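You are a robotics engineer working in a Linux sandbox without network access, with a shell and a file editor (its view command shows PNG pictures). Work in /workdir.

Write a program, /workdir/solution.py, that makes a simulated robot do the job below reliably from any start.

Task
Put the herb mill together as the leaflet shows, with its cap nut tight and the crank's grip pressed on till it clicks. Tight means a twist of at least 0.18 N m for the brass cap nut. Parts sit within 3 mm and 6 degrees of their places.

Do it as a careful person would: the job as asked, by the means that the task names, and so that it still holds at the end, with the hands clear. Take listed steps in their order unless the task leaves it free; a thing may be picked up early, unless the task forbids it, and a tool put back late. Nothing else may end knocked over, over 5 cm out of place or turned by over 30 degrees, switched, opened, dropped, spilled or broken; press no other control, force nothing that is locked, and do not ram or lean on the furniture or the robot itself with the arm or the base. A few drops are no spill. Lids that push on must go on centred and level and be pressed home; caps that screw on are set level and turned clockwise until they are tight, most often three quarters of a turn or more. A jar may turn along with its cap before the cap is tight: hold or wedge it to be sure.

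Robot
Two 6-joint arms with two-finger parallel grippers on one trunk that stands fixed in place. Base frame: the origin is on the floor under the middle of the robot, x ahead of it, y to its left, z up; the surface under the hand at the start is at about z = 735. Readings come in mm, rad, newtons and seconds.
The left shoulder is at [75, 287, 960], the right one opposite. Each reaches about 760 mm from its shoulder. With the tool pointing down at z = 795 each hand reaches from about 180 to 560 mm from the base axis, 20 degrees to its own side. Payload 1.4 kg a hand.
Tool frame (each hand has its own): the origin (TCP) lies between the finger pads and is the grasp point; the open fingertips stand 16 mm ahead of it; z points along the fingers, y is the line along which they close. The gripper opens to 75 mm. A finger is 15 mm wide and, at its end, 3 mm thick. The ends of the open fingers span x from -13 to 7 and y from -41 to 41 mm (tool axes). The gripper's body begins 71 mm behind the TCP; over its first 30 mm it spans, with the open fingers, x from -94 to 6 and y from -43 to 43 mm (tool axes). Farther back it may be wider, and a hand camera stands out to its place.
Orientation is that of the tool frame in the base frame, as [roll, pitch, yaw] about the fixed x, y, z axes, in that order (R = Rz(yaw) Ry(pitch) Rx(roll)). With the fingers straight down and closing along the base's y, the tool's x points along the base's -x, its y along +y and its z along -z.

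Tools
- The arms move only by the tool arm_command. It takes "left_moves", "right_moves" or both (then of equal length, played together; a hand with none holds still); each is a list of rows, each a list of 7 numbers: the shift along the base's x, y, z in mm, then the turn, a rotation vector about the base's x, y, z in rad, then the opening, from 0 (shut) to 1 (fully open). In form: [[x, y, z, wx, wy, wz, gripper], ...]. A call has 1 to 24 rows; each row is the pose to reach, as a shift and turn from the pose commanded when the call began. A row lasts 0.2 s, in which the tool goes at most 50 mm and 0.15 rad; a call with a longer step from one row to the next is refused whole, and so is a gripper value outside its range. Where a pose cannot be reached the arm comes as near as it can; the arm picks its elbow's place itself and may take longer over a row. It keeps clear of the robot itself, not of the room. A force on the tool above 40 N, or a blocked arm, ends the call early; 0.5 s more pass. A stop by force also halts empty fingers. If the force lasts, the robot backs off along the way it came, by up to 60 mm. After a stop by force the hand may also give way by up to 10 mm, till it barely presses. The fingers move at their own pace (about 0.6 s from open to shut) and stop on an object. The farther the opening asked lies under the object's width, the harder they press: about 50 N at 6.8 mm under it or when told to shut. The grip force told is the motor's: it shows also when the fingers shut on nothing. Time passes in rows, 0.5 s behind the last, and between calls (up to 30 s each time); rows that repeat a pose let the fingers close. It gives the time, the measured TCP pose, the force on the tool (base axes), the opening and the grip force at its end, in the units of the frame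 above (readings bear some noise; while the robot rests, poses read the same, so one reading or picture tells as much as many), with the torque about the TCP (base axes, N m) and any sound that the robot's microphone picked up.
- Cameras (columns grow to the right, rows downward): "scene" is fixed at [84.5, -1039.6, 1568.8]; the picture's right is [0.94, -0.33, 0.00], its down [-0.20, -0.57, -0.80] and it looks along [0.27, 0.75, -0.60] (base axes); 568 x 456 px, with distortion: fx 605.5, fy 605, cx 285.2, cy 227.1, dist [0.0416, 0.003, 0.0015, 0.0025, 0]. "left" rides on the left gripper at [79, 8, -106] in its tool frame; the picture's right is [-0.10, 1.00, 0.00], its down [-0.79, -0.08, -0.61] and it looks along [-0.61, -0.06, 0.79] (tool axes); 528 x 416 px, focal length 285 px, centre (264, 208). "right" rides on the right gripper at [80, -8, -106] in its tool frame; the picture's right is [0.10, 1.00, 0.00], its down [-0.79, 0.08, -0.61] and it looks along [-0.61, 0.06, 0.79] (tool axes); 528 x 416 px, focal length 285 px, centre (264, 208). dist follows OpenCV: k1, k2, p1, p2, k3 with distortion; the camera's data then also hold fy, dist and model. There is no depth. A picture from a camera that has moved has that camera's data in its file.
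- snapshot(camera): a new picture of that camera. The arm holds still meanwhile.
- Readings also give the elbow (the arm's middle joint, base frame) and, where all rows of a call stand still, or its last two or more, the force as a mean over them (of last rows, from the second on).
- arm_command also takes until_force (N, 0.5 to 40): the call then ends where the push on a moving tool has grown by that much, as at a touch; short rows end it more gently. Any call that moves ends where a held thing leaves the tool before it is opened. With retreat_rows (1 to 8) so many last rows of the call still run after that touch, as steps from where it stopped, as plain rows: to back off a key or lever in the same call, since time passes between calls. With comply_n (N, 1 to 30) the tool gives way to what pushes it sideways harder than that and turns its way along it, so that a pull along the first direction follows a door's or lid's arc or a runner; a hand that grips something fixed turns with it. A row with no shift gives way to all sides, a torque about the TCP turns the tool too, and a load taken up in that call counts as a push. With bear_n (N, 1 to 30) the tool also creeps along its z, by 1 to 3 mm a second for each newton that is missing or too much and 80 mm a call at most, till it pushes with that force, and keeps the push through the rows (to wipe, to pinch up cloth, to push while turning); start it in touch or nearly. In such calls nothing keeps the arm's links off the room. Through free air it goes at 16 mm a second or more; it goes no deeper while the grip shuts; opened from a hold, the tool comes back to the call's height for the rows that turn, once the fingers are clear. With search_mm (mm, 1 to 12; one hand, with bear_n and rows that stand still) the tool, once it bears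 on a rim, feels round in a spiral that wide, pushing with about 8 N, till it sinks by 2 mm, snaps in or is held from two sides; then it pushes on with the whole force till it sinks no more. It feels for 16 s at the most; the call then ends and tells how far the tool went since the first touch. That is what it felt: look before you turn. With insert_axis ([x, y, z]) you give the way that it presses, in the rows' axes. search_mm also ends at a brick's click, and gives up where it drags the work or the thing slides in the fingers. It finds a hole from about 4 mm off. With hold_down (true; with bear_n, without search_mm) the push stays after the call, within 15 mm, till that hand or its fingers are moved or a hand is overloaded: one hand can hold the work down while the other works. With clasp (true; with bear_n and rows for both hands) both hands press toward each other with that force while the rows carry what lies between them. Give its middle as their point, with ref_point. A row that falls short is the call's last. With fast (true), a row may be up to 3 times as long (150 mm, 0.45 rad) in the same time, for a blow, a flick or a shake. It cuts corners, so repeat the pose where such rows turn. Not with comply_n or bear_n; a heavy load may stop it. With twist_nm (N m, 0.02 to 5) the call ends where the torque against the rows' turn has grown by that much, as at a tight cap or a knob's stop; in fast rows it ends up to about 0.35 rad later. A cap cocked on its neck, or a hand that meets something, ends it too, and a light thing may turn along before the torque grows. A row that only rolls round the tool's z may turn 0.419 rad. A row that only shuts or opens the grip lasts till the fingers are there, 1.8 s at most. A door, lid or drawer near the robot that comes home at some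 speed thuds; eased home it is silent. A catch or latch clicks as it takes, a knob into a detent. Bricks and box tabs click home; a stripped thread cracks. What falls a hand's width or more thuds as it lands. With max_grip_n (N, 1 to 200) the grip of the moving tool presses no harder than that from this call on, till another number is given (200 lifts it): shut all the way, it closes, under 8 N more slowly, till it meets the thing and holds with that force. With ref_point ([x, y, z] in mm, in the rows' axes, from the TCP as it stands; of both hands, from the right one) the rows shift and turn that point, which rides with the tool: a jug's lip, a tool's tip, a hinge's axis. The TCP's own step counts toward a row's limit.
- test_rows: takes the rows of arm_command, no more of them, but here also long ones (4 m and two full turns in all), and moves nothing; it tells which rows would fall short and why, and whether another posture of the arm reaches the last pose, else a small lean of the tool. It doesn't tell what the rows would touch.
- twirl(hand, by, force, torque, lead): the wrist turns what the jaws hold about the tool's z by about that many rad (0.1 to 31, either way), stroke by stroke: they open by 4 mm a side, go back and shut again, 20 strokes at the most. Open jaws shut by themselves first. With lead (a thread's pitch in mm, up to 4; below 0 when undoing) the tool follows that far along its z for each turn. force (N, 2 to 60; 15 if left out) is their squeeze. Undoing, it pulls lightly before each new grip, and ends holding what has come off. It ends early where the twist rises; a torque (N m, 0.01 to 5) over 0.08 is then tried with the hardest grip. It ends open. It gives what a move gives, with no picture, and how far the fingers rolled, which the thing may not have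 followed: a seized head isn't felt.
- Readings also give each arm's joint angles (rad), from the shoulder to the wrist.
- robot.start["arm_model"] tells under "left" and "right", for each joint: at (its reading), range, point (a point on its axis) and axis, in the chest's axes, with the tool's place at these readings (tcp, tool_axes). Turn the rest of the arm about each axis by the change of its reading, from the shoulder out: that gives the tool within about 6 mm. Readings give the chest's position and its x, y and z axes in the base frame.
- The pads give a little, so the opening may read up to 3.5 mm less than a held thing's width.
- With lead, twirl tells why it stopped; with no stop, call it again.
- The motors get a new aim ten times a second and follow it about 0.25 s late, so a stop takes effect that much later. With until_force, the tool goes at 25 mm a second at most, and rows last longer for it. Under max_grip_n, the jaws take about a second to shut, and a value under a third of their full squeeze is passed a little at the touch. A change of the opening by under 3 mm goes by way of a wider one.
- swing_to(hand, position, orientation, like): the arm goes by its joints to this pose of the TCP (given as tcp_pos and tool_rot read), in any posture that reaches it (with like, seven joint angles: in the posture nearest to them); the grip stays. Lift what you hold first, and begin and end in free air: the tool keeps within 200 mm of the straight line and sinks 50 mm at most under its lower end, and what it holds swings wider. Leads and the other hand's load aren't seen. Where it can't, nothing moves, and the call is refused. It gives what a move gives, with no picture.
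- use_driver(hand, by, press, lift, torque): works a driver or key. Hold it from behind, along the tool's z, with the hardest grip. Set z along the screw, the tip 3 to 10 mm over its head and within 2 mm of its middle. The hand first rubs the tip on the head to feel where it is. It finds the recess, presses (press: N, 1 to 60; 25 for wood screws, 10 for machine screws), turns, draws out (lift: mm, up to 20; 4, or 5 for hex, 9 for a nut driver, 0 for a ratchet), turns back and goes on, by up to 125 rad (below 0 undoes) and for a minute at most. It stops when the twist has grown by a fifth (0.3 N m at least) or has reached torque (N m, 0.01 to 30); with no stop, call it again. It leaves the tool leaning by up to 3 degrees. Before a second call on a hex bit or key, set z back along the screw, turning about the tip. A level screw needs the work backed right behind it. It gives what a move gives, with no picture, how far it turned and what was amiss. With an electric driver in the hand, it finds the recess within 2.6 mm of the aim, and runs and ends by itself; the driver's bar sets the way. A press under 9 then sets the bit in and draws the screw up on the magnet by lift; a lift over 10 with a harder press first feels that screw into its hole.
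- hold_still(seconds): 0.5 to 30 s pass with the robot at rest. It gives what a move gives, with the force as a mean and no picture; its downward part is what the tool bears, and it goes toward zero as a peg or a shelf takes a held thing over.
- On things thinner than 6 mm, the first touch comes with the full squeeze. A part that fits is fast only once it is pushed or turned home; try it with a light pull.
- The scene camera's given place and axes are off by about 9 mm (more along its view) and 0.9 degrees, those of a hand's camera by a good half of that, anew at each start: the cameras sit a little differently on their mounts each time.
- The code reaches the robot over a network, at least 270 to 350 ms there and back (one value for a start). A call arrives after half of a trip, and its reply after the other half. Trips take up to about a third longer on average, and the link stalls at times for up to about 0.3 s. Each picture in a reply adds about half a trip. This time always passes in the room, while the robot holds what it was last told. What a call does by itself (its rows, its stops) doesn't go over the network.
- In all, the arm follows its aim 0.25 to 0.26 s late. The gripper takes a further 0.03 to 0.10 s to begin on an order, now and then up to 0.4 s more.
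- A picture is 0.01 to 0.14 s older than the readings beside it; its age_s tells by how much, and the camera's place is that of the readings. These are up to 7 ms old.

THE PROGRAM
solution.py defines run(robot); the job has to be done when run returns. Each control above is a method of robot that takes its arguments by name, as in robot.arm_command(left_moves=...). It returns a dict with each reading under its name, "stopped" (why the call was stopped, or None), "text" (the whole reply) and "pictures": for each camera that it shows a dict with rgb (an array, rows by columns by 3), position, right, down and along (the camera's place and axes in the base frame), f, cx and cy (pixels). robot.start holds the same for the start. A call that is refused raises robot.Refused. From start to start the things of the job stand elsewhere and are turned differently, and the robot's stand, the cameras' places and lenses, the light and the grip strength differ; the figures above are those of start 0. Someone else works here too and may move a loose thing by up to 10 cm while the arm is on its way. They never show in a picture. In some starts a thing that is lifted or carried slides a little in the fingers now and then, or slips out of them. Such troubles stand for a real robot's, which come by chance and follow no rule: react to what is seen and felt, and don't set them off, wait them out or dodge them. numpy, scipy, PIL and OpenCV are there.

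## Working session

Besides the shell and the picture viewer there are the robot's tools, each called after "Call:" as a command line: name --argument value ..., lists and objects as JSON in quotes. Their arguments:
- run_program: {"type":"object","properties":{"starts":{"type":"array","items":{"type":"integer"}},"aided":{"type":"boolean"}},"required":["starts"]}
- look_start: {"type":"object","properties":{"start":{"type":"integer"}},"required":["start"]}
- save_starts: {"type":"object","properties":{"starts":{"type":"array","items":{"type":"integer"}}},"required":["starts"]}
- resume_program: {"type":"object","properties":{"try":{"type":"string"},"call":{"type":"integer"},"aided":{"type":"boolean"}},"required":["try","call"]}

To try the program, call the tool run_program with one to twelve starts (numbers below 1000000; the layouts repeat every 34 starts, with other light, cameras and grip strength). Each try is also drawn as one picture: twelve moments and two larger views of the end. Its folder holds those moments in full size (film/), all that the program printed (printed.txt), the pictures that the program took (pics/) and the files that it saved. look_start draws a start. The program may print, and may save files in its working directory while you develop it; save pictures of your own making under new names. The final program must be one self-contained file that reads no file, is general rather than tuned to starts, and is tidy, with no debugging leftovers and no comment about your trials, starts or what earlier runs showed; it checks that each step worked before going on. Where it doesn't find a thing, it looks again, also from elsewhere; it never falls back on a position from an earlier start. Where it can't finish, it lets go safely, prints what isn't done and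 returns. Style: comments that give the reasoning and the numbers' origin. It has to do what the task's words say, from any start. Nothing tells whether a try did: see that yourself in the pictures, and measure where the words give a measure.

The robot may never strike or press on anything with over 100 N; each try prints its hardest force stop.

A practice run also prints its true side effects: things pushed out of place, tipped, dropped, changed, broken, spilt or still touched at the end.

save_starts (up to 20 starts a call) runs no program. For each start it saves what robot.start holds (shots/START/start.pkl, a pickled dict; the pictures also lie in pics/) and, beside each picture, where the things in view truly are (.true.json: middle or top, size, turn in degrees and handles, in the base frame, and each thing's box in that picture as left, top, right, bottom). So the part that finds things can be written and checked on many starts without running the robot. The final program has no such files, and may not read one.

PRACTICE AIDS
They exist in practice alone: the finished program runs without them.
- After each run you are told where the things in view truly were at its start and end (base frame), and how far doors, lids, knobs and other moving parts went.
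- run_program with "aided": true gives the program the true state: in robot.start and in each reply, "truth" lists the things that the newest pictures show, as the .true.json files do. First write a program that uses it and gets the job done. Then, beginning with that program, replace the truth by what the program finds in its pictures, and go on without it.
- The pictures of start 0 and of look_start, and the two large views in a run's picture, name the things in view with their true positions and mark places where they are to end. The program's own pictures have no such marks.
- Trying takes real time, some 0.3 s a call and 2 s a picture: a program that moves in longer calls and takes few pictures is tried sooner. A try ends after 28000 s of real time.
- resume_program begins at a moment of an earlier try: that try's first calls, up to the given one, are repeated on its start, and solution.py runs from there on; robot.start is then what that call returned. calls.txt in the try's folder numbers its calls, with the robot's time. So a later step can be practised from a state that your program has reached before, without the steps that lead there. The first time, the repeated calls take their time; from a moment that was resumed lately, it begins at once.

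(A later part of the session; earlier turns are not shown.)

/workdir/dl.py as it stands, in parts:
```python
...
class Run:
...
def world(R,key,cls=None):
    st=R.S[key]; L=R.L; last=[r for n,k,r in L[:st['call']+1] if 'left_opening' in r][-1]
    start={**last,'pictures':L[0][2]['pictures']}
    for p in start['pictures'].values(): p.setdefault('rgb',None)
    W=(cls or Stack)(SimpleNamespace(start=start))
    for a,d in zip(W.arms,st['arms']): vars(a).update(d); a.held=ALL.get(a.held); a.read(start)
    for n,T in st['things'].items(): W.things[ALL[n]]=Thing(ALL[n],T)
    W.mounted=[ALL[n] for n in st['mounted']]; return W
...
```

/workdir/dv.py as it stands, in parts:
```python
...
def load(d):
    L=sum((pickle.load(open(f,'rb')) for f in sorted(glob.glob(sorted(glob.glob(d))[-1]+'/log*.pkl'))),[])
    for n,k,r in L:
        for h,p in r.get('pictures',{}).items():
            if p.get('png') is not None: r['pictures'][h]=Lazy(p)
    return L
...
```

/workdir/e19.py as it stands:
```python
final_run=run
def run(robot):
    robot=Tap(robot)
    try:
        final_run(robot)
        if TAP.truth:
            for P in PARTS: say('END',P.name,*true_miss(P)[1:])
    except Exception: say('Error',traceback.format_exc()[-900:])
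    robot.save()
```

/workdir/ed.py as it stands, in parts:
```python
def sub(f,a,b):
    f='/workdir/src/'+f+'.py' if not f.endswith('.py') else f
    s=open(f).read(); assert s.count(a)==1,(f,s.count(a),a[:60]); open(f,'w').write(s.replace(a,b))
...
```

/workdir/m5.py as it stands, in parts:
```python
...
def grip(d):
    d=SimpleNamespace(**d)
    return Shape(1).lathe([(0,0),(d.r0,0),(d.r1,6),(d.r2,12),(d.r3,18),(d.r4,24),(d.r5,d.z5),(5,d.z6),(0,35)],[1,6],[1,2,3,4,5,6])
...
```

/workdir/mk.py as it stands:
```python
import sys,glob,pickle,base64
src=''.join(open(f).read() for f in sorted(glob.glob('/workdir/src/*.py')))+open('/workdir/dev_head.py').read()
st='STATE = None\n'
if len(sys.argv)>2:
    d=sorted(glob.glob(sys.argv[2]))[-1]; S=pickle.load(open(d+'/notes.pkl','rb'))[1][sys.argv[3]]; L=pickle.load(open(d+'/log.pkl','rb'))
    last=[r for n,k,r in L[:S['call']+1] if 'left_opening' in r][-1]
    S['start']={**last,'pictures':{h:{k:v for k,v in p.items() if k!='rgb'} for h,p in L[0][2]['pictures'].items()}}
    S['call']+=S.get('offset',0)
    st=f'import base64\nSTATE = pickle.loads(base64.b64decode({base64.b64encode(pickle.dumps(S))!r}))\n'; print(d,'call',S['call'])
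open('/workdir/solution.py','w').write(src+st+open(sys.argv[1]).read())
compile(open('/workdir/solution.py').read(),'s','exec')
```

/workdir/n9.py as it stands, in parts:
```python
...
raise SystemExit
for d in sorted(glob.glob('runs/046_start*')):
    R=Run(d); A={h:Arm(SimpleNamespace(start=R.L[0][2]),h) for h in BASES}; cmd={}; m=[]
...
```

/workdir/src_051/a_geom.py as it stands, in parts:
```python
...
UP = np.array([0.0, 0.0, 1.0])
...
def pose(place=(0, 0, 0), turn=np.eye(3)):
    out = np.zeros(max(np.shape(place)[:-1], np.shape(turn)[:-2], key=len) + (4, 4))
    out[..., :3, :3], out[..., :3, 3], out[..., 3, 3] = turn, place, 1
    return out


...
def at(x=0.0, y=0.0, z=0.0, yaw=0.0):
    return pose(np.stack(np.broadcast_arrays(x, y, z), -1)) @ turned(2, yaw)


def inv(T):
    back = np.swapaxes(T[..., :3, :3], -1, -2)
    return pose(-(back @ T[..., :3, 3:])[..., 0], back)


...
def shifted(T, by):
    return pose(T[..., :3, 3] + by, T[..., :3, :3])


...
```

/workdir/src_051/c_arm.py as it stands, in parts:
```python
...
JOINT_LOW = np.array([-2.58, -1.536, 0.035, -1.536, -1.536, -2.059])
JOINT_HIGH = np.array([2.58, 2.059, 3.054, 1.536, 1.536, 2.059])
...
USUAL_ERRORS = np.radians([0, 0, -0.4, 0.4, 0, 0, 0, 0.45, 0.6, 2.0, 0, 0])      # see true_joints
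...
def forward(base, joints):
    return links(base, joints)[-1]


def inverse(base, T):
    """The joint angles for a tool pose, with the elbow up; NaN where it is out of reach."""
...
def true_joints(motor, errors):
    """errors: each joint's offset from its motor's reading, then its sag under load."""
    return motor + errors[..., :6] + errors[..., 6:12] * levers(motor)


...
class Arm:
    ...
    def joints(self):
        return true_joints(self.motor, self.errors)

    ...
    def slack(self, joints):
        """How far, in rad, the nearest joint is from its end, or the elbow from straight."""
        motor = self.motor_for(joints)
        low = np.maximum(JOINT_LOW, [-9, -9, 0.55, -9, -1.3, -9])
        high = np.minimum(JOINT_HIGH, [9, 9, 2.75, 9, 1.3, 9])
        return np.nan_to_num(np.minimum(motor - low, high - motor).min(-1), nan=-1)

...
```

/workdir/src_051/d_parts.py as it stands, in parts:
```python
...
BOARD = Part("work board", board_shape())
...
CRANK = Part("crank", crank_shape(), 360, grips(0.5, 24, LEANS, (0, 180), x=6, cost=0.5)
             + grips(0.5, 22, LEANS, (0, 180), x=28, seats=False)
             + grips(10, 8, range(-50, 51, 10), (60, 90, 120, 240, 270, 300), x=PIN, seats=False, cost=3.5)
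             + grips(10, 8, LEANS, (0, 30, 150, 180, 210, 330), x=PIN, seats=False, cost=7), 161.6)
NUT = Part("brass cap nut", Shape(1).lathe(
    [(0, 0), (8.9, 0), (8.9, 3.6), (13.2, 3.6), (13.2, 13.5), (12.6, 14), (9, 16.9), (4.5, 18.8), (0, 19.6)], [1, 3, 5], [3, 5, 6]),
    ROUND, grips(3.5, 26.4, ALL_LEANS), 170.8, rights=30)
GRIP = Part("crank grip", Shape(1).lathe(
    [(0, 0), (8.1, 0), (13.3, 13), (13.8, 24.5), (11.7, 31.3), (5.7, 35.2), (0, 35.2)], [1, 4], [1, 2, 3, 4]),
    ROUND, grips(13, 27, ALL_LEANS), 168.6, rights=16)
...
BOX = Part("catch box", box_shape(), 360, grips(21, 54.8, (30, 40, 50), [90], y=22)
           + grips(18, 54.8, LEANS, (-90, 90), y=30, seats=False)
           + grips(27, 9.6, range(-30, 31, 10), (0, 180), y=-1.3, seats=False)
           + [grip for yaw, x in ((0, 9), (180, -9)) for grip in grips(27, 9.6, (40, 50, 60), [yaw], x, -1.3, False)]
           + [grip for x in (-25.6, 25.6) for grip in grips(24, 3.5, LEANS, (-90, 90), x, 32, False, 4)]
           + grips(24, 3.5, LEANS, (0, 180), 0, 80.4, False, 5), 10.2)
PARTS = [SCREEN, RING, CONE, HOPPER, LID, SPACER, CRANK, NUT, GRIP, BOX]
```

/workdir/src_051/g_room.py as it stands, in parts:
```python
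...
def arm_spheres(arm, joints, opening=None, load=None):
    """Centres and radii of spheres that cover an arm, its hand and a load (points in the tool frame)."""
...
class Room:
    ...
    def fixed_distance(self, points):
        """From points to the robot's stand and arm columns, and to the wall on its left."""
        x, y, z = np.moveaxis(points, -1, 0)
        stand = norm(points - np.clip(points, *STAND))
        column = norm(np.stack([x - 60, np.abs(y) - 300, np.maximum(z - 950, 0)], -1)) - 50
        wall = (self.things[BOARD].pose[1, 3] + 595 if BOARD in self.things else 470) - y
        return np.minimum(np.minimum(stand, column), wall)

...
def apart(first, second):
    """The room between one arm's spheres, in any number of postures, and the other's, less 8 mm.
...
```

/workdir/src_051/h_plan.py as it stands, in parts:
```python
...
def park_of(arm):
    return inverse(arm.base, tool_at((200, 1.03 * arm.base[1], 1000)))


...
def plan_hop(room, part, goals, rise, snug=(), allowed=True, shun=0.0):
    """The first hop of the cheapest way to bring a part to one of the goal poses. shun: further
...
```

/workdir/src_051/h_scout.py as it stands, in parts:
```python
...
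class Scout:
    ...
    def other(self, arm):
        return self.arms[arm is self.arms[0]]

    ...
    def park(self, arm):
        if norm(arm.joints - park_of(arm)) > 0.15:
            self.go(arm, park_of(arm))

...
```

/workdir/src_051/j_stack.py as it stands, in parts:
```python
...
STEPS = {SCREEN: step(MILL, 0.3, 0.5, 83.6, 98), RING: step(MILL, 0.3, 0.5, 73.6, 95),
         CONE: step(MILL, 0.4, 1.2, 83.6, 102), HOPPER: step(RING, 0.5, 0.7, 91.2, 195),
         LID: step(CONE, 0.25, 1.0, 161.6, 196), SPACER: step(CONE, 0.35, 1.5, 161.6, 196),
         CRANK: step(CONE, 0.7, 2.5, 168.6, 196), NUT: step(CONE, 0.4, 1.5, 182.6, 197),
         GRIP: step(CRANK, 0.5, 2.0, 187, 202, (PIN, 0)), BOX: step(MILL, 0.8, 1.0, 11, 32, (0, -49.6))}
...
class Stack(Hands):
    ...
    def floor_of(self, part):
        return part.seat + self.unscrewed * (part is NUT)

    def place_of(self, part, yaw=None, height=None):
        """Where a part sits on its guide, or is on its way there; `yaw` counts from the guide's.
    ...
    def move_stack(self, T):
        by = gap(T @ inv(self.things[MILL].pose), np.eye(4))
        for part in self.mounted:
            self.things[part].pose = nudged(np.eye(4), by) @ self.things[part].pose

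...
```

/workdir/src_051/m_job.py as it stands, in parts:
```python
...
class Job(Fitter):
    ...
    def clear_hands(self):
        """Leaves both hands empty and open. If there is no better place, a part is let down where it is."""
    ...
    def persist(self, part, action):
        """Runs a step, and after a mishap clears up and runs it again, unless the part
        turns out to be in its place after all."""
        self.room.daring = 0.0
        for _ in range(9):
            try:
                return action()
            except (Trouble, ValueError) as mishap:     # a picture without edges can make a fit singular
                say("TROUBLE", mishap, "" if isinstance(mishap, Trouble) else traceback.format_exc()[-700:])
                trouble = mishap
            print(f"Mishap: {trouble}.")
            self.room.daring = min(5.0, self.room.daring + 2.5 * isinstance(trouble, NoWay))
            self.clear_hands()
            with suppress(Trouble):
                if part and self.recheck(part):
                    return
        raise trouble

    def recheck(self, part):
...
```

```bash
cd /workdir; grep -n "stopped on its way" -B32 -A3 src/g_room.py src/h_scout.py src/g_sight.py | cut -d- -f3- | cut -c1-140 | tail -50; python3 seq.py runs/051_start156 690 1000; tail -75 runs/051_start156/calls.txt | awk '{printf "%s:%s:%s ", $1,$2,substr($4,1,4)}'
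```

```text
class Scout:
    def __init__(self, robot):
        self.robot = robot
        self.arms = [Arm(robot, hand) for hand in BASES]
        self.room = Room(self.arms)
        self.things = self.room.things
        self.mounted = []
        self.missing = set()        # parts that are not where they were last seen
        self.postures = {arm: [park_of(arm)] for arm in self.arms}       # from which it has looked

    def other(self, arm):
        return self.arms[arm is self.arms[0]]

    def look(self, arm):
        view = View(arm, self.robot.snapshot(camera=arm.hand)["pictures"][arm.hand])
        view.add_hand(self.other(arm))
        return view

    def go(self, arm, joints, skip=()):
        """Takes an arm through free air to these joint angles, with the other one out of its way."""
        if np.isnan(joints).any():
            raise Trouble("a pose is out of reach")
        if arm.adrift:
            arm.resync()
        try:
            path = self.room.route(arm, arm.joints, joints, (arm.held, *skip))
        except Trouble:
            via = inverse(arm.base, tool_at((300, 0.9 * arm.base[1], 1020), 0, 15))
            path = np.vstack([self.room.route(arm, a, b, (arm.held, *skip)) for a, b in ((arm.joints, via), (via, joints))])
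        # The crank hangs out of the fingers by its whole length.
        if not arm.follow(path, 18 if arm.held is CRANK else 30 if arm.held else 42):
src/h_scout.py:42:            raise Trouble("the arm was stopped on its way")

    def park(self, arm):
        if norm(arm.joints - park_of(arm)) > 0.15:
690r@1530.9 [365, 32, 982]; 691l@1531.7 [128, 263, 1072]; 701r@1553.2 [365, 30, 983]; 702l@1556.1 [127, 262, 1072]; 705r@1561.7 [364, 30, 982]; 706l@1564.4 [127, 262, 1071]; 714r@1575.5 [364, 30, 982]; 715l@1581.3 [127, 262, 1071]; 722r@1599.1 [363, 33, 932]; 723l@1602.0 [127, 262, 1071]; 728r@1615.0 [368, 32, 959]; 729l@1616.5 [127, 262, 1071]; 732l@1631.5 [291, 112, 914]; 734l@1634.6 [297, 97, 870]; 736l@1637.6 [300, 100, 855]; 740l@1648.9 [298, 101, 850]; 743l@1653.3 [299, 102, 873]; 746l@1657.2 [349, 74, 1059]; 748l@1660.1 [349, 74, 1059]; 749r@1661.2 [371, -182, 1009]; 752l@1665.2 [345, 65, 1019]; 753r@1666.5 [371, -182, 1010]; 757l@1675.0 [344, 66, 1018]; 758r@1676.7 [372, -182, 1010]; 761l@1680.5 [345, 66, 1018]; 762r@1681.9 [372, -182, 1010]; 767l@1687.7 [347, 68, 1001]; 768r@1689.2 [372, -181, 1010]; 772l@1693.7 [350, 69, 1021]; 773r@1694.8 [372, -181, 1010]; 776l@1698.5 [372, 198, 1047]; 778l@1700.7 [370, 200, 1033]; 791l@1717.0 [213, -99, 912]; 793l@1719.5 [231, -113, 869]; 795l@1721.6 [227, -114, 850]; 801l@1728.6 [228, -114, 844]; 804l@1732.8 [227, -111, 862]
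738:1643.6:arm_ 739:1646.3:arm_ 740:1648.9:arm_ 741:1649.2:snap 742:1651.0:arm_ 743:1653.3:arm_ 744:1653.6:snap 745:1656.1:arm_ 746:1657.2:swin 747:1658.5:arm_ 748:1660.1:arm_ 749:1661.2:swin 750:1662.5:arm_ 751:1664.1:arm_ 752:1665.2:swin 753:1666.5:arm_ 754:1670.1:arm_ 755:1671.3:arm_ 756:1672.8:arm_ 757:1675.0:arm_ 758:1676.7:arm_ 759:1677.8:swin 760:1679.4:arm_ 761:1680.5:swin 762:1681.9:arm_ 763:1683.2:arm_ 764:1684.4:arm_ 765:1685.5:swin 766:1686.7:arm_ 767:1687.7:swin 768:1689.2:arm_ 769:1690.4:arm_ 770:1691.5:arm_ 771:1692.5:swin 772:1693.7:arm_ 773:1694.8:swin 774:1696.2:arm_ 775:1697.4:arm_ 776:1698.5:arm_ 777:1699.5:swin 778:1700.7:arm_ 779:1701.7:swin 780:1703.1:arm_ 781:1704.4:arm_ 782:1705.4:arm_ 783:1706.5:swin 784:1708.1:arm_ 785:1709.2:swin 786:1710.6:arm_ 787:1711.8:arm_ 788:1713.1:arm_ 789:1714.2:swin 790:1715.8:arm_ 791:1717.0:swin 792:1718.2:arm_ 793:1719.5:arm_ 794:1720.5:arm_ 795:1721.6:swin 796:1722.7:arm_ 797:1723.8:swin 798:1725.2:arm_ 799:1726.5:arm_ 800:1727.5:arm_ 801:1728.6:swin 802:1730.2:arm_ 803:1731.3:swin 804:1732.8:arm_ 805:1734.0:arm_ 806:1735.0:arm_ 807:1736.1:swin 808:1737.5:arm_ 809:1738.8:arm_ 810:1739.8:arm_ 811:1740.9:swin 812:1745.5:arm_ 
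```

View /workdir/runs/051_start156/film.png

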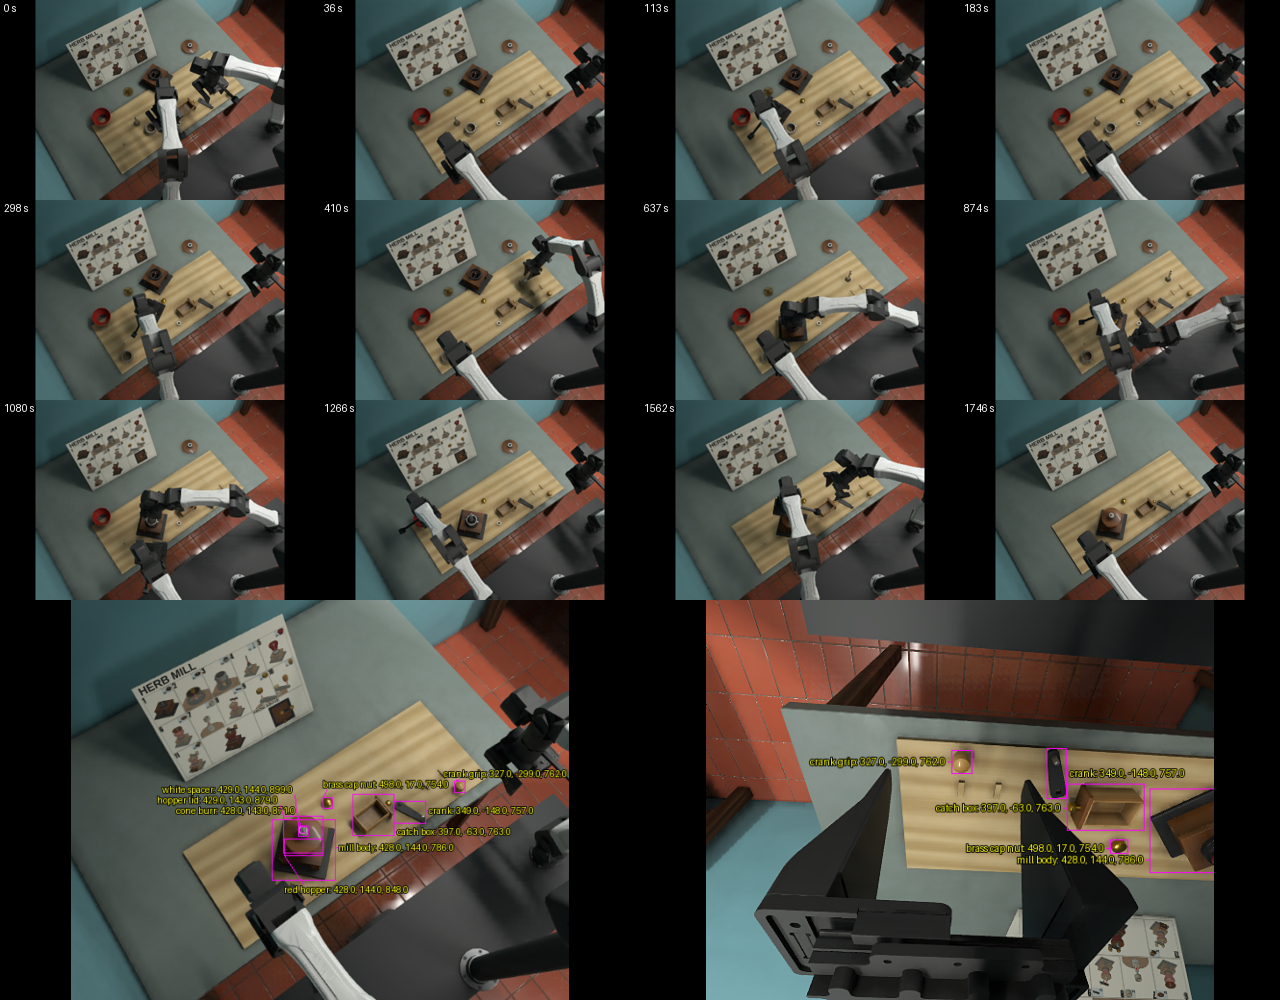

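```bash
cd /workdir; export OPENBLAS_NUM_THREADS=1; sed -n '/def clearance/,$p' src/g_room.py; cat > n11.py <<'EOF'
from dl import *
import json
R=Run('runs/046_start103'); W=world(R,'putting the crank in place',Job); a,b=W.arms
np.set_printoptions(precision=2)
def mot(arm,i,h):
    j=json.load(open(f'runs/051_start156/pics/{i}_{h}.json')); cam=pose(j['position'],Rotation.from_matrix(np.c_[j['right'],j['down'],j['along']]).as_matrix())
    j0=json.load(open(f'start0/pics/000_{h}.json'))
    return inverse(arm.base,cam@inv(arm.mount_seen))
for i in (791,793,795,801,804):
    m=mot(a,i,'left'); J=true_joints(m,USUAL_ERRORS); c,r=arm_spheres(a,J,24)
    print(i,m,forward(a.base,m)[:3,3],'slack',a.slack(J),'fixed',(W.room.fixed_distance(c)-r).min(),'apart',apart((c,r),arm_spheres(b,park_of(b),75)))
print(JOINT_LOW,JOINT_HIGH,park_of(a),forward(b.base,park_of(b))[:3,3])
EOF
python3 n11.py; grep -h "!!" runs/04[3-6]*/say.txt | cut -d']' -f2- | grep -v "heard\|twist\|torque" | cut -c1-330 | awk '!s[substr($0,1,60)]++' | head -12
```

```text
    def clearance(self, arm, joints, opening=None, load=None, snug=(), skip=(), other=None):
        """The least room around an arm, for each of a stack of joint angles. Toward the ground and
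        the `snug` parts, whose places the camera will tell exactly, each mm counts as 4."""
        centres, radii = arm_spheres(arm, joints, opening, load)
        parts = [part for part in self.things if part not in skip]
        exact = np.minimum(centres[..., 2] - TABLE, self.distance(centres, [p for p in parts if p in snug or p is BOARD], 80))
        loose = [part for part in parts if part not in snug and part is not BOARD]
        rough = np.minimum(self.fixed_distance(centres), self.distance(centres, loose, 80))
        room = np.minimum(4 * (exact - radii), rough - radii - 2 + self.daring).min(-1)
        partner = self.arms[arm is self.arms[0]]
        others = arm_spheres(partner, partner.joints if other is None else other, load=load_of(partner))
        return np.minimum(room, apart((centres, radii), others))

    def route(self, arm, start, goal, skip=()):
        """Joint angles that lead to the goal: straight there, or else first up, then over, then down.
        If that won't do either, the hand also leaves and arrives along its fingers."""
        ends, best = np.array([start, goal]), (-np.inf, None)
        low, high = sorted(forward(arm.base, ends)[:, 2, 3])
        wanted = min(15, self.clearance(arm, ends, load=load_of(arm), skip=skip).min() - 1)
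        for back, level in itertools.product((0, 30), [0, min(low + 35, high), *(high + np.array([0, 20, 45, 75, 110, 150, 200]))]):
            tracks = []
            for end in ends:
                behind = inverse(arm.base, forward(arm.base, end) @ at(z=-back))
                track = [end, behind] if back and arm.slack(behind) > 0.02 else [end]
                rises = span(0, max(0, level - forward(arm.base, track[-1])[2, 3]), 30)[1:]
                tracks.append(track + [raised(arm, track[-1], rise) for rise in rises])
            knots = np.array(tracks[0] + tracks[1][::-1])
            if np.isnan(knots).any():
                continue
            path = np.vstack([span(a, b, 0.04) for a, b in zip(knots, knots[1:])])
            room = self.clearance(arm, path, load=load_of(arm), skip=skip)
            tips = forward(arm.base, path)[:, :3, 3]
            aside = np.minimum(norm(tips[:, :2] - tips[0, :2]), norm(tips[:, :2] - tips[-1, :2]))
            if (room - np.minimum(15, wanted + aside / 3)).min() >= 0:
                return knots[1:]
            best = max(best, (room.min(), knots[1:]), key=lambda found: found[0])
        if best[0] < min(0, wanted):
            raise NoWay("there is no free way for the arm")
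        return best[1]


def apart(first, second):
    """The room between one arm's spheres, in any number of postures, and the other's, less 8 mm.
    Of the small spheres every eighth will do."""
    (a, ra), (b, rb) = [(centres[..., few, :], radii[few]) for centres, radii in (first, second)
                        for few in [(radii > 15) | (np.arange(len(radii)) % 8 == 0)]]
    rooms = [(cdist(some, b) - rb).min(1) - ra for some in a.reshape(-1, *a.shape[-2:])]
    return np.reshape(rooms, a.shape[:-1]).min(-1) - 8


def raised(arm, joints, rise):
    """Joint angles for the tool that much higher; where it can't, it leans outward."""
    T = shifted(forward(arm.base, joints), rise * UP)
    side = np.cross(unit((T[:3, 3] - arm.base) * [1, 1, 0]), UP)
    leans = np.radians(np.arange(0, 61, 4))[:, None]
    found = inverse(arm.base, nudged(T, np.c_[0 * leans * side, leans * side]))
    good = (arm.slack(found) > min(0.05, arm.slack(joints) - 0.01)) & (np.abs(found - joints).max(1) < 1.5)
    return found[good.argmax()] if good.any() else np.full(6, np.nan)


791 [-1.13  0.85  1.13  0.75 -0.13 -0.43] [ 287.29 -176.53  854.32] slack 0.5810205928480119 fixed 32.46586032802455 apart 10.065354195425371
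793 [-1.11  0.99  1.05  0.68 -0.12 -0.43] [ 306.9  -189.58  811.93] slack 0.5026413576753168 fixed 19.740788597197195 apart 29.761817728077176
795 [-1.12  1.01  1.09  0.61 -0.11 -0.42] [ 300.26 -193.94  792.87] slack 0.5476006119838341 fixed 13.783158643600757 apart 37.34977905898303
801 [-1.12  1.02  1.1   0.6  -0.12 -0.42] [ 301.49 -192.76  787.39] slack 0.5493926782932319 fixed 14.640558985348719 apart 42.064631685520865
804 [-1.12  1.    1.06  0.68 -0.11 -0.41] [ 300.74 -188.95  802.87] slack 0.51067022677154 fixed 14.996502226599397 apart 31.8887202307084
[-2.58 -1.54  0.04 -1.54 -1.54 -2.06] [2.58 2.06 3.05 1.54 1.54 2.06] [ 0.05 -0.33  2.02  1.45  0.    0.05] [ 200. -309. 1000.]
   !! arm_command stopped in row 20 (left hand): the held thing left the tool; the commanded pose is now the measured one ['stopped in row 20 (left hand): the held thing left the tool; the commanded pose is now the measured one']
   !! arm_command None ["right hand out of reach, approached as far as the arm can: row 5 (row 5: the arm would meet the robot's body; short by 8.0 mm and 0.0 rad)"]
   !! arm_command None ['right hand out of reach, approached as far as the arm can: row 4 (row 4: the arm would meet the other arm; short by 7.0 mm and 0.0 rad)']
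   !! arm_command None ["left hand out of reach, approached as far as the arm can: row 1 (row 1: the arm can't take that pose from this posture; short by 0.0 mm and 0.087 rad)"]
   !! arm_command stopped in row 16 (left hand): the held thing left the tool; the commanded pose is now the measured one ['stopped in row 16 (left hand): the held thing left the tool; the commanded pose is now the measured one']
   !! arm_command stopped in row 11 (right hand): the held thing left the tool; the commanded pose is now the measured one ['stopped in row 11 (right hand): the held thing left the tool; the commanded pose is now the measured one']
   !! arm_command stopped in row 13 (right hand): the arm was blocked; the commanded pose is now the measured one ['stopped in row 13 (right hand): the arm was blocked; the commanded pose is now the measured one']
   !! arm_command stopped in row 19 (left hand): the held thing left the tool; the commanded pose is now the measured one ['stopped in row 19 (left hand): the held thing left the tool; the commanded pose is now the measured one']
   !! arm_command stopped in row 10 (left hand): the arm was blocked; the commanded pose is now the measured one ['stopped in row 10 (left hand): the arm was blocked; the commanded pose is now the measured one']
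   !! arm_command None ['left hand out of reach, approached as far as the arm can: row 11 (row 11: the arm would meet the other arm; short by 27.0 mm and 0.0 rad)']
   !! swing_to None ['head pan, tilt: [0.087, 1.115]']
   !! arm_command None ['head pan, tilt: [0.087, 1.115]']
```

View /workdir/runs/051_start156/pics/804_left.png

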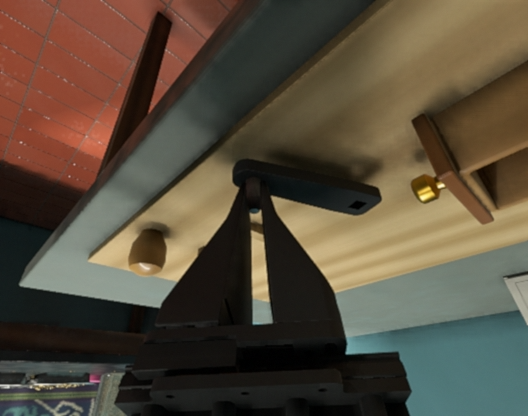

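```bash
cd /workdir; sed -n '/^def pose_costs/,/^def stops_for/p' src/h_plan.py; sed -n '/^def plan_hop/,$p' src/h_plan.py
```

```text
def pose_costs(room, arm, stations, opening, snug=()):
    """How awkward it is for an arm to pass through tool poses (one stack for each station on
    the way, with its own opening or one for all); infinite where it can't. Near a joint's end or
    another thing it costs more."""
    joints = inverse(arm.base, np.array(stations))
    slack = arm.slack(joints).min(0)
    cost = np.full(slack.shape, np.inf)
    good = slack > 0.07 - room.daring / 100
    if good.any():
        parked = park_of(room.arms[arm is room.arms[0]])
        free = np.min([room.clearance(arm, each[good], wide, None, snug, other=parked)
                       for each, wide in zip(joints, np.broadcast_to(opening, len(joints)))], 0)
        cost[good] = np.where(free > 0, 12 * np.maximum(0.3 - slack[good], 0) + 0.3 * np.maximum(12 - free, 0), np.inf)
    return cost


SMALL = 25      # a part under this radius is hidden from a watcher who faces the back of a finger


def hold_costs(room, part, T, rise, picking, snug=()):
    """The cost of each hold [arm, spin, grip] on a part at pose T, with the hand coming down
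    from `rise` above. To pick, it also needs a look from farther back, with the fingers wide open."""
    thing = room.things[part]
    kept, thing.pose = thing.pose, T
    tools = T @ part.spins[:, None] @ np.array([grip.tool for grip in part.grips])
    openings = np.array([open_for(grip) for grip in part.grips])
    costs = np.zeros((2,) + tools.shape[:2])
    for k, arm in enumerate(room.arms):
        for opening in set(openings):
            some = tools[:, openings == opening]
            stations = [some, shifted(some, rise * way_out(some))] + [some @ at(z=-70)] * picking
            costs[k][:, openings == opening] = pose_costs(room, arm, stations, [opening] * 2 + [75] * picking, (part, *snug))
        if picking:
            sight = np.linspace(apply(tools, arm.mount[:3, 3]), apply(T, part.balance), 14)[2:-1]
            others = [other for other in room.things if other not in (part, BOARD)]
            costs[k] += 4 * (np.minimum(room.fixed_distance(sight), room.distance(sight, others, 10)).min(0) < 6)
            # The hand arrives from above, so nothing should overhang its body.
            some, body = np.isfinite(costs[k]), hand_spheres(75)[hand_spheres(75)[:, 3] > 10]
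            over = apply(tools[some] @ at(z=-70), body[:, :3]) + np.array([30, 60])[:, None, None, None] * UP
            costs[k][some] += 6 * ((room.distance(over, others, 60) - body[:, 3]).min((0, 2)) < 4)
        elif part.radius < SMALL:
            costs[k] += 3 * (tools[..., :3, 1] @ unit((T[:3, 3] - room.arms[1 - k].base) * [1, 1, 0])) ** 2
    thing.pose = kept
    return costs + [grip.cost for grip in part.grips]


def lifts(part):
    """Which grips can lift a part: leaning by over 30 degrees, the wrist gives way under the mill."""
    return np.array([not part.weight or grip.lean <= 30 for grip in part.grips])


def overlap(part, T=np.eye(4)):
    """How far the hand rises till its fingers are clear of a part."""
    return np.ptp(apply(T, part.shape.cloud)[:, 2]) * 0.6 + 12


def free_spots(room, part, count=6):
    """Level places with room around them, on the board or the table: the handiest for each arm in turn."""
    size = min(part.radius, 85)
    spots = lattice(span(size + 185, 600, 15), span(-440, 440, 20), [0])
    spots[:, 2] = room.ground(spots)
    disc = lattice(*[span(-size - 12, size + 12, 10)] * 2, [0])
    level = np.ptp(room.ground(spots[:, None] + disc[norm(disc) < size + 13]), axis=1) < 1
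    # The table ends just in front of the board, and 150 mm beyond its ends.
    x, y, _ = apply(inv(room.things[BOARD].pose), spots).T
    level &= (x - size > -145) & (x + size < 240) & (np.abs(y) + size < 540)
    others = [other for other in room.things if other not in (part, BOARD)]
    free = np.min([room.distance(spots + UP * z, others, 150) for z in (2, 25, 110)], 0) - size
    for T in room.reserved if part is not MILL else ():
        free = np.minimum(free, norm(spots - T[:3, 3]) - size - 110)
    cost = np.where(level & (free > 8), np.abs(spots[:, 0] - 330) + 4 * np.maximum(50 - free, 0), np.inf)
    found = []
    while len(found) < count and np.isfinite(cost.min()):
        found.append(spots[(cost + 0.5 * np.abs(spots[:, 1] + 50 * (-1) ** len(found))).argmin()])
        cost[norm(spots - found[-1]) < 100] = np.inf
    return found


def stops_for(room, part):
def plan_hop(room, part, goals, rise, snug=(), allowed=True, shun=0.0):
    """The first hop of the cheapest way to bring a part to one of the goal poses. shun: further
    costs of the holds, for those that have failed."""
    now = room.things[part].pose
    # Only if it must does the hand pick so close to the stack as it works there.
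    start = shun + np.minimum(*(hold_costs(room, part, now, overlap(part, now), True, near) + 9 * bool(near)
                                for near in ((), snug)))
    if np.isinf(start.min()):
        raise NoWay(f"no hand can take the {part.name} where it lies")
    ends = [(T, np.where(allowed, hold_costs(room, part, T, rise, False, snug), np.inf)) for T in goals]
    # A part that leans much is seen least well, so it is first set down level.
    laying = np.array([cost.min(1) for _, cost in ends])        # [end, arm, grip]
    value, doubt = np.zeros(len(ends)), 100 * (25 < tilt_of(now) < 70)
    if (start.min(1) + laying).min() + doubt > HOP:
        stops = stops_for(room, part)
        ends += [(T, np.where(lifts(part), hold_costs(room, part, T, overlap(part, T), True), np.inf)) for T in stops]
        taking = np.array([cost.min(1) for _, cost in ends])
        laying = np.concatenate([laying, (taking[len(goals):, :, None] + part.tipping).min(-1)])
        value = np.r_[value, np.full(len(stops), np.inf)]
        for _ in range(4):
            value = np.minimum(value, (taking + (laying + value[:, None, None]).min(0)).min((1, 2)) + HOP)
        value[:len(goals)] += doubt
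    totals = start.min(1) + laying + value[:, None, None]
    if np.isinf(totals.min()):
        raise NoWay(f"no hand can take the {part.name} from where it lies to where it belongs")
    end, side, k = np.unravel_index(totals.argmin(), totals.shape)
    T, cost = ends[end]
    like = k if end < len(goals) else (cost[side].min(0) + part.tipping[k]).argmin()
    grasp = part.spins[start[side, :, k].argmin()] @ part.grips[k].tool
    to = T @ part.spins[cost[side, :, like].argmin()] @ part.grips[like].tool @ inv(grasp)
    return SimpleNamespace(arm=room.arms[side], grip=part.grips[k], grasp=grasp, final=end < len(goals), cost=totals.min(),
                           to=to if like == k else shifted(to, -room.height(part, to) * UP))
```

```bash
cd /workdir; export OPENBLAS_NUM_THREADS=1; cat > n12.py <<'EOF'
from dl import *
import dl
def plan(W,P):
    how=STEPS[P]; t=time.time()
    try: h=plan_hop(W.room,P,[W.place_of(P,0)],how.hover-W.floor_of(P),W.mounted,np.array([g.seats for g in P.grips]),0.0)
    except Trouble as e: return 'none'
    t=W.things[P].pose@h.grasp; o=W.other(h.arm)
    ap=[int(apart(arm_spheres(h.arm,inverse(h.arm.base,T),75),arm_spheres(o,park_of(o),75))) for T in (t@at(z=-70),shifted(h.to@h.grasp,30*UP))]
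    return f"{h.arm.hand[0]}{h.grip.lean}/{h.grip.width}{'F' if h.final else 'h'}{h.cost:.0f}{ap}".replace(' ','')
R=Run('runs/046_start103'); W=world(R,'putting the crank in place',Job)
def put(P,c,y): W.things[P].pose=at(*c,y)@pose(-P.middle)
W.things[BOARD].pose=at(456,6,W.things[BOARD].pose[2,3],-90); W.move_stack(at(428,144,744,-136))
put(CRANK,(358,-161,757),-159); put(BOX,(397,-63,763),3); put(NUT,(498,17,754),0); put(GRIP,(327,-298,762),0)
print('156',plan(W,CRANK))
t0=time.time()
for d in sorted(glob.glob('runs/046_start*'))[1:7]:
    R=Run(d); print(d[-3:],[plan(world(R,f'putting the {P.name} in place',Job),P) for P in PARTS[:-1]])
print(time.time()-t0)
EOF
python3 n12.py > v/before.txt 2>&1 &
sleep 3; cat > p15.py <<'EOF'
from ed import *
sub('h_plan','''        parked = park_of(room.arms[arm is room.arms[0]])
''','''        partner = room.arms[arm is room.arms[0]]
        parked = park_of(partner)
''')
sub('h_plan','''0.3 * np.maximum(12 - free, 0), np.inf)
''','''0.3 * np.maximum(12 - free, 0), np.inf)
        # The robot keeps its arms up to 50 mm farther apart than the spheres do, and cuts nearer moves short.
        between = apart(arm_spheres(arm, joints[-1, good], 75), arm_spheres(partner, parked, 75))
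        cost[good] += 0.5 * np.maximum(45 - between, 0)
''')
sub('m_job','''        self.room.daring = 0.0
        for _ in range(9):
''','''        self.room.daring, trouble = 0.0, None
        for _ in range(9):
''')
sub('m_job','''                trouble = mishap
''','''                again, trouble = str(mishap) == str(trouble), mishap
''')
sub('m_job','''            self.clear_hands()
            with suppress(Trouble):
''','''            self.clear_hands()
            for arm in self.arms * again:       # from the same posture it would go the same way
                with suppress(Trouble):
                    self.park(arm)
            with suppress(Trouble):
''')
EOF
python3 p15.py; python3 n12.py; wait; cat v/before.txt; grep -n "def park" -A6 src/h_scout.py
```

```text
156 r40/24F10[368,104]
103 ['l10/17.6F1[480,244]', 'l0/55.6F0[405,230]', 'l0/12F0[376,229]', 'l20/2.5F2[489,330]', 'r30/25.3F3[430,108]', 'l-10/22F2[168,221]', 'r-20/22h18[512,255]', 'l40/26.4F4[196,224]', 'l-20/27F3[89,193]']
107 ['r30/17.6F3[420,94]', 'l0/55.6F0[358,277]', 'l0/12F0[471,224]', 'l30/2.5F4[441,333]', 'r40/25.3F4[427,99]', 'l0/22F3[118,241]', 'r0/22h17[453,140]', 'r40/26.4F5[495,104]', 'r-20/27F3[466,125]']
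109 ['l10/17.6F1[81,362]', 'l0/55.6F0[342,438]', 'l0/12F0[499,329]', 'l20/2.5F2[258,456]', 'l50/25.3F6[58,439]', 'l-10/22F2[201,311]', 'r0/22h17[525,202]', 'r50/26.4F8[549,58]', 'r0/27h9[485,261]']
111 ['r50/17.6F7[99,50]', 'l-10/55.6F1[44,331]', 'l0/12F0[496,251]', 'l30/2.5F3[487,368]', 'l30/25.3F3[96,344]', 'l0/22F1[498,259]', 'r40/24F8[478,76]', 'r40/26.4F5[400,74]', 'r-20/27F4[496,97]']
113 ['l10/17.6F1[123,332]', 'l0/55.6F0[169,300]', 'l40/12F4[212,422]', 'l30/2.5F3[356,431]', 'r50/25.3F5[554,73]', 'l40/22F7[143,303]', 'r0/22h19[529,238]', 'r0/26.4h8[522,261]', 'r40/27F5[439,51]']
114 ['l10/17.6F1[505,283]', 'l0/55.6F0[526,274]', 'l-10/12F1[508,223]', 'r40/2.5F4[494,62]', 'r40/25.3F4[420,101]', 'l-10/22F2[367,251]', 'r10/8h24[343,240]', 'l0/26.4F3[158,269]', 'r-10/27F4[430,76]']
133.4737617969513
156 r40/24F10[368,104]
103 ['l10/17.6F1[480,244]', 'l0/55.6F0[405,230]', 'l0/12F0[376,229]', 'l20/2.5F2[489,330]', 'r30/25.3F3[430,108]', 'l-10/22F2[168,221]', 'r-20/22h18[512,255]', 'l40/26.4F4[196,224]', 'l-20/27F3[89,193]']
107 ['r30/17.6F3[420,94]', 'l0/55.6F0[358,277]', 'l0/12F0[471,224]', 'l30/2.5F4[441,333]', 'r40/25.3F4[427,99]', 'l0/22F3[118,241]', 'r0/22h17[453,140]', 'r40/26.4F5[495,104]', 'r-20/27F3[466,125]']
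109 ['l10/17.6F1[81,362]', 'l0/55.6F0[342,438]', 'l0/12F0[499,329]', 'l20/2.5F2[258,456]', 'l50/25.3F5[34,439]', 'l-10/22F2[201,311]', 'r0/22h17[525,202]', 'r50/26.4F8[549,58]', 'r0/27h9[485,261]']
111 ['r50/17.6F7[99,50]', 'l-10/55.6F1[44,331]', 'l0/12F0[496,251]', 'l30/2.5F3[487,368]', 'l30/25.3F3[96,344]', 'l0/22F1[498,259]', 'r40/24F8[478,76]', 'r40/26.4F5[400,74]', 'r-20/27F4[496,97]']
113 ['l10/17.6F1[123,332]', 'l0/55.6F0[169,300]', 'l40/12F4[212,422]', 'l30/2.5F3[356,431]', 'r50/25.3F5[554,73]', 'l40/22F7[143,303]', 'r0/22h19[529,238]', 'r0/26.4h8[522,261]', 'r40/27F5[439,51]']
114 ['l10/17.6F1[505,283]', 'l0/55.6F0[526,274]', 'l-10/12F1[508,223]', 'r40/2.5F4[494,62]', 'r40/25.3F4[420,101]', 'l-10/22F2[367,251]', 'l40/22h22[26,477]', 'l0/26.4F3[158,269]', 'r-10/27F4[430,76]']
131.69395780563354
44:    def park(self, arm):
45-        if norm(arm.joints - park_of(arm)) > 0.15:
46-            self.go(arm, park_of(arm))
47-
48-    def match(self, view, part, T, known, reach=0, depths=(0,), beside=None, expected=None):
49-        """Fits a part in a picture, near the pose T, with all other things as possible blockers."""
50-        view.blockers = [(other.shape, thing.pose) for other, thing in self.things.items()
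```

```bash
cd /workdir; ls -la solution.py final_05*.py; cmp solution.py final_051.py && echo same; wc -l solution.py; cat p15.py
```

```text
-rw-r--r-- 1 agent agent 147323 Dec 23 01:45 final_050.py
-rw-r--r-- 1 agent agent 147985 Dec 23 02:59 final_051.py
-rw-r--r-- 1 agent agent 147985 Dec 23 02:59 solution.py
same
2721 solution.py
from ed import *
sub('h_plan','''        parked = park_of(room.arms[arm is room.arms[0]])
''','''        partner = room.arms[arm is room.arms[0]]
        parked = park_of(partner)
''')
sub('h_plan','''0.3 * np.maximum(12 - free, 0), np.inf)
''','''0.3 * np.maximum(12 - free, 0), np.inf)
        # The robot keeps its arms up to 50 mm farther apart than the spheres do, and cuts nearer moves short.
        between = apart(arm_spheres(arm, joints[-1, good], 75), arm_spheres(partner, parked, 75))
        cost[good] += 0.5 * np.maximum(45 - between, 0)
''')
sub('m_job','''        self.room.daring = 0.0
        for _ in range(9):
''','''        self.room.daring, trouble = 0.0, None
        for _ in range(9):
''')
sub('m_job','''                trouble = mishap
''','''                again, trouble = str(mishap) == str(trouble), mishap
''')
sub('m_job','''            self.clear_hands()
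            with suppress(Trouble):
''','''            self.clear_hands()
            for arm in self.arms * again:       # from the same posture it would go the same way
                with suppress(Trouble):
                    self.park(arm)
            with suppress(Trouble):
''')
```

```bash
cd /workdir; export OPENBLAS_NUM_THREADS=1; python3 mk.py e19.py; (Q=1 timeout 200 python3 fake.py 20 2>&1 | tail -15); python3 strip.py solution.py; cp solution.py final_052.py; diff final_051.py final_052.py; python3 -m pyflakes solution.py 2>/dev/null | head; python3 -c "import solution; print(solution.run)"
```

```text
The cap nut is down, and has stood a twist of 0.50 N m.
The grip has clicked as it was put on.
The herb mill is put together.
## 20 calls 755 robot s 1256 cpu 52
[4 1/1] station [400. 150. 744.] -135 ['ring burr', 'cone burr']
[62 17/18] == draw mill right 50 inf [-77.9  50.    1.8  -0.   -0.1  -0. ]
unused ['_', 'run']
undefined []
long []
2729 lines
1438c1438,1439
<         parked = park_of(room.arms[arm is room.arms[0]])
---
>         partner = room.arms[arm is room.arms[0]]
>         parked = park_of(partner)
1441a1443,1445
>         # The robot keeps its arms up to 50 mm farther apart than the spheres do, and cuts nearer moves short.
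>         between = apart(arm_spheres(arm, joints[-1, good], 75), arm_spheres(partner, parked, 75))
>         cost[good] += 0.5 * np.maximum(45 - between, 0)
2664c2668
<         self.room.daring = 0.0
---
>         self.room.daring, trouble = 0.0, None
2669c2673
<                 trouble = mishap
---
>                 again, trouble = str(mishap) == str(trouble), mishap
2672a2677,2679
>             for arm in self.arms * again:       # from the same posture it would go the same way
>                 with suppress(Trouble):
>                     self.park(arm)
<function run at 0x7f9bdb8e0860>
```

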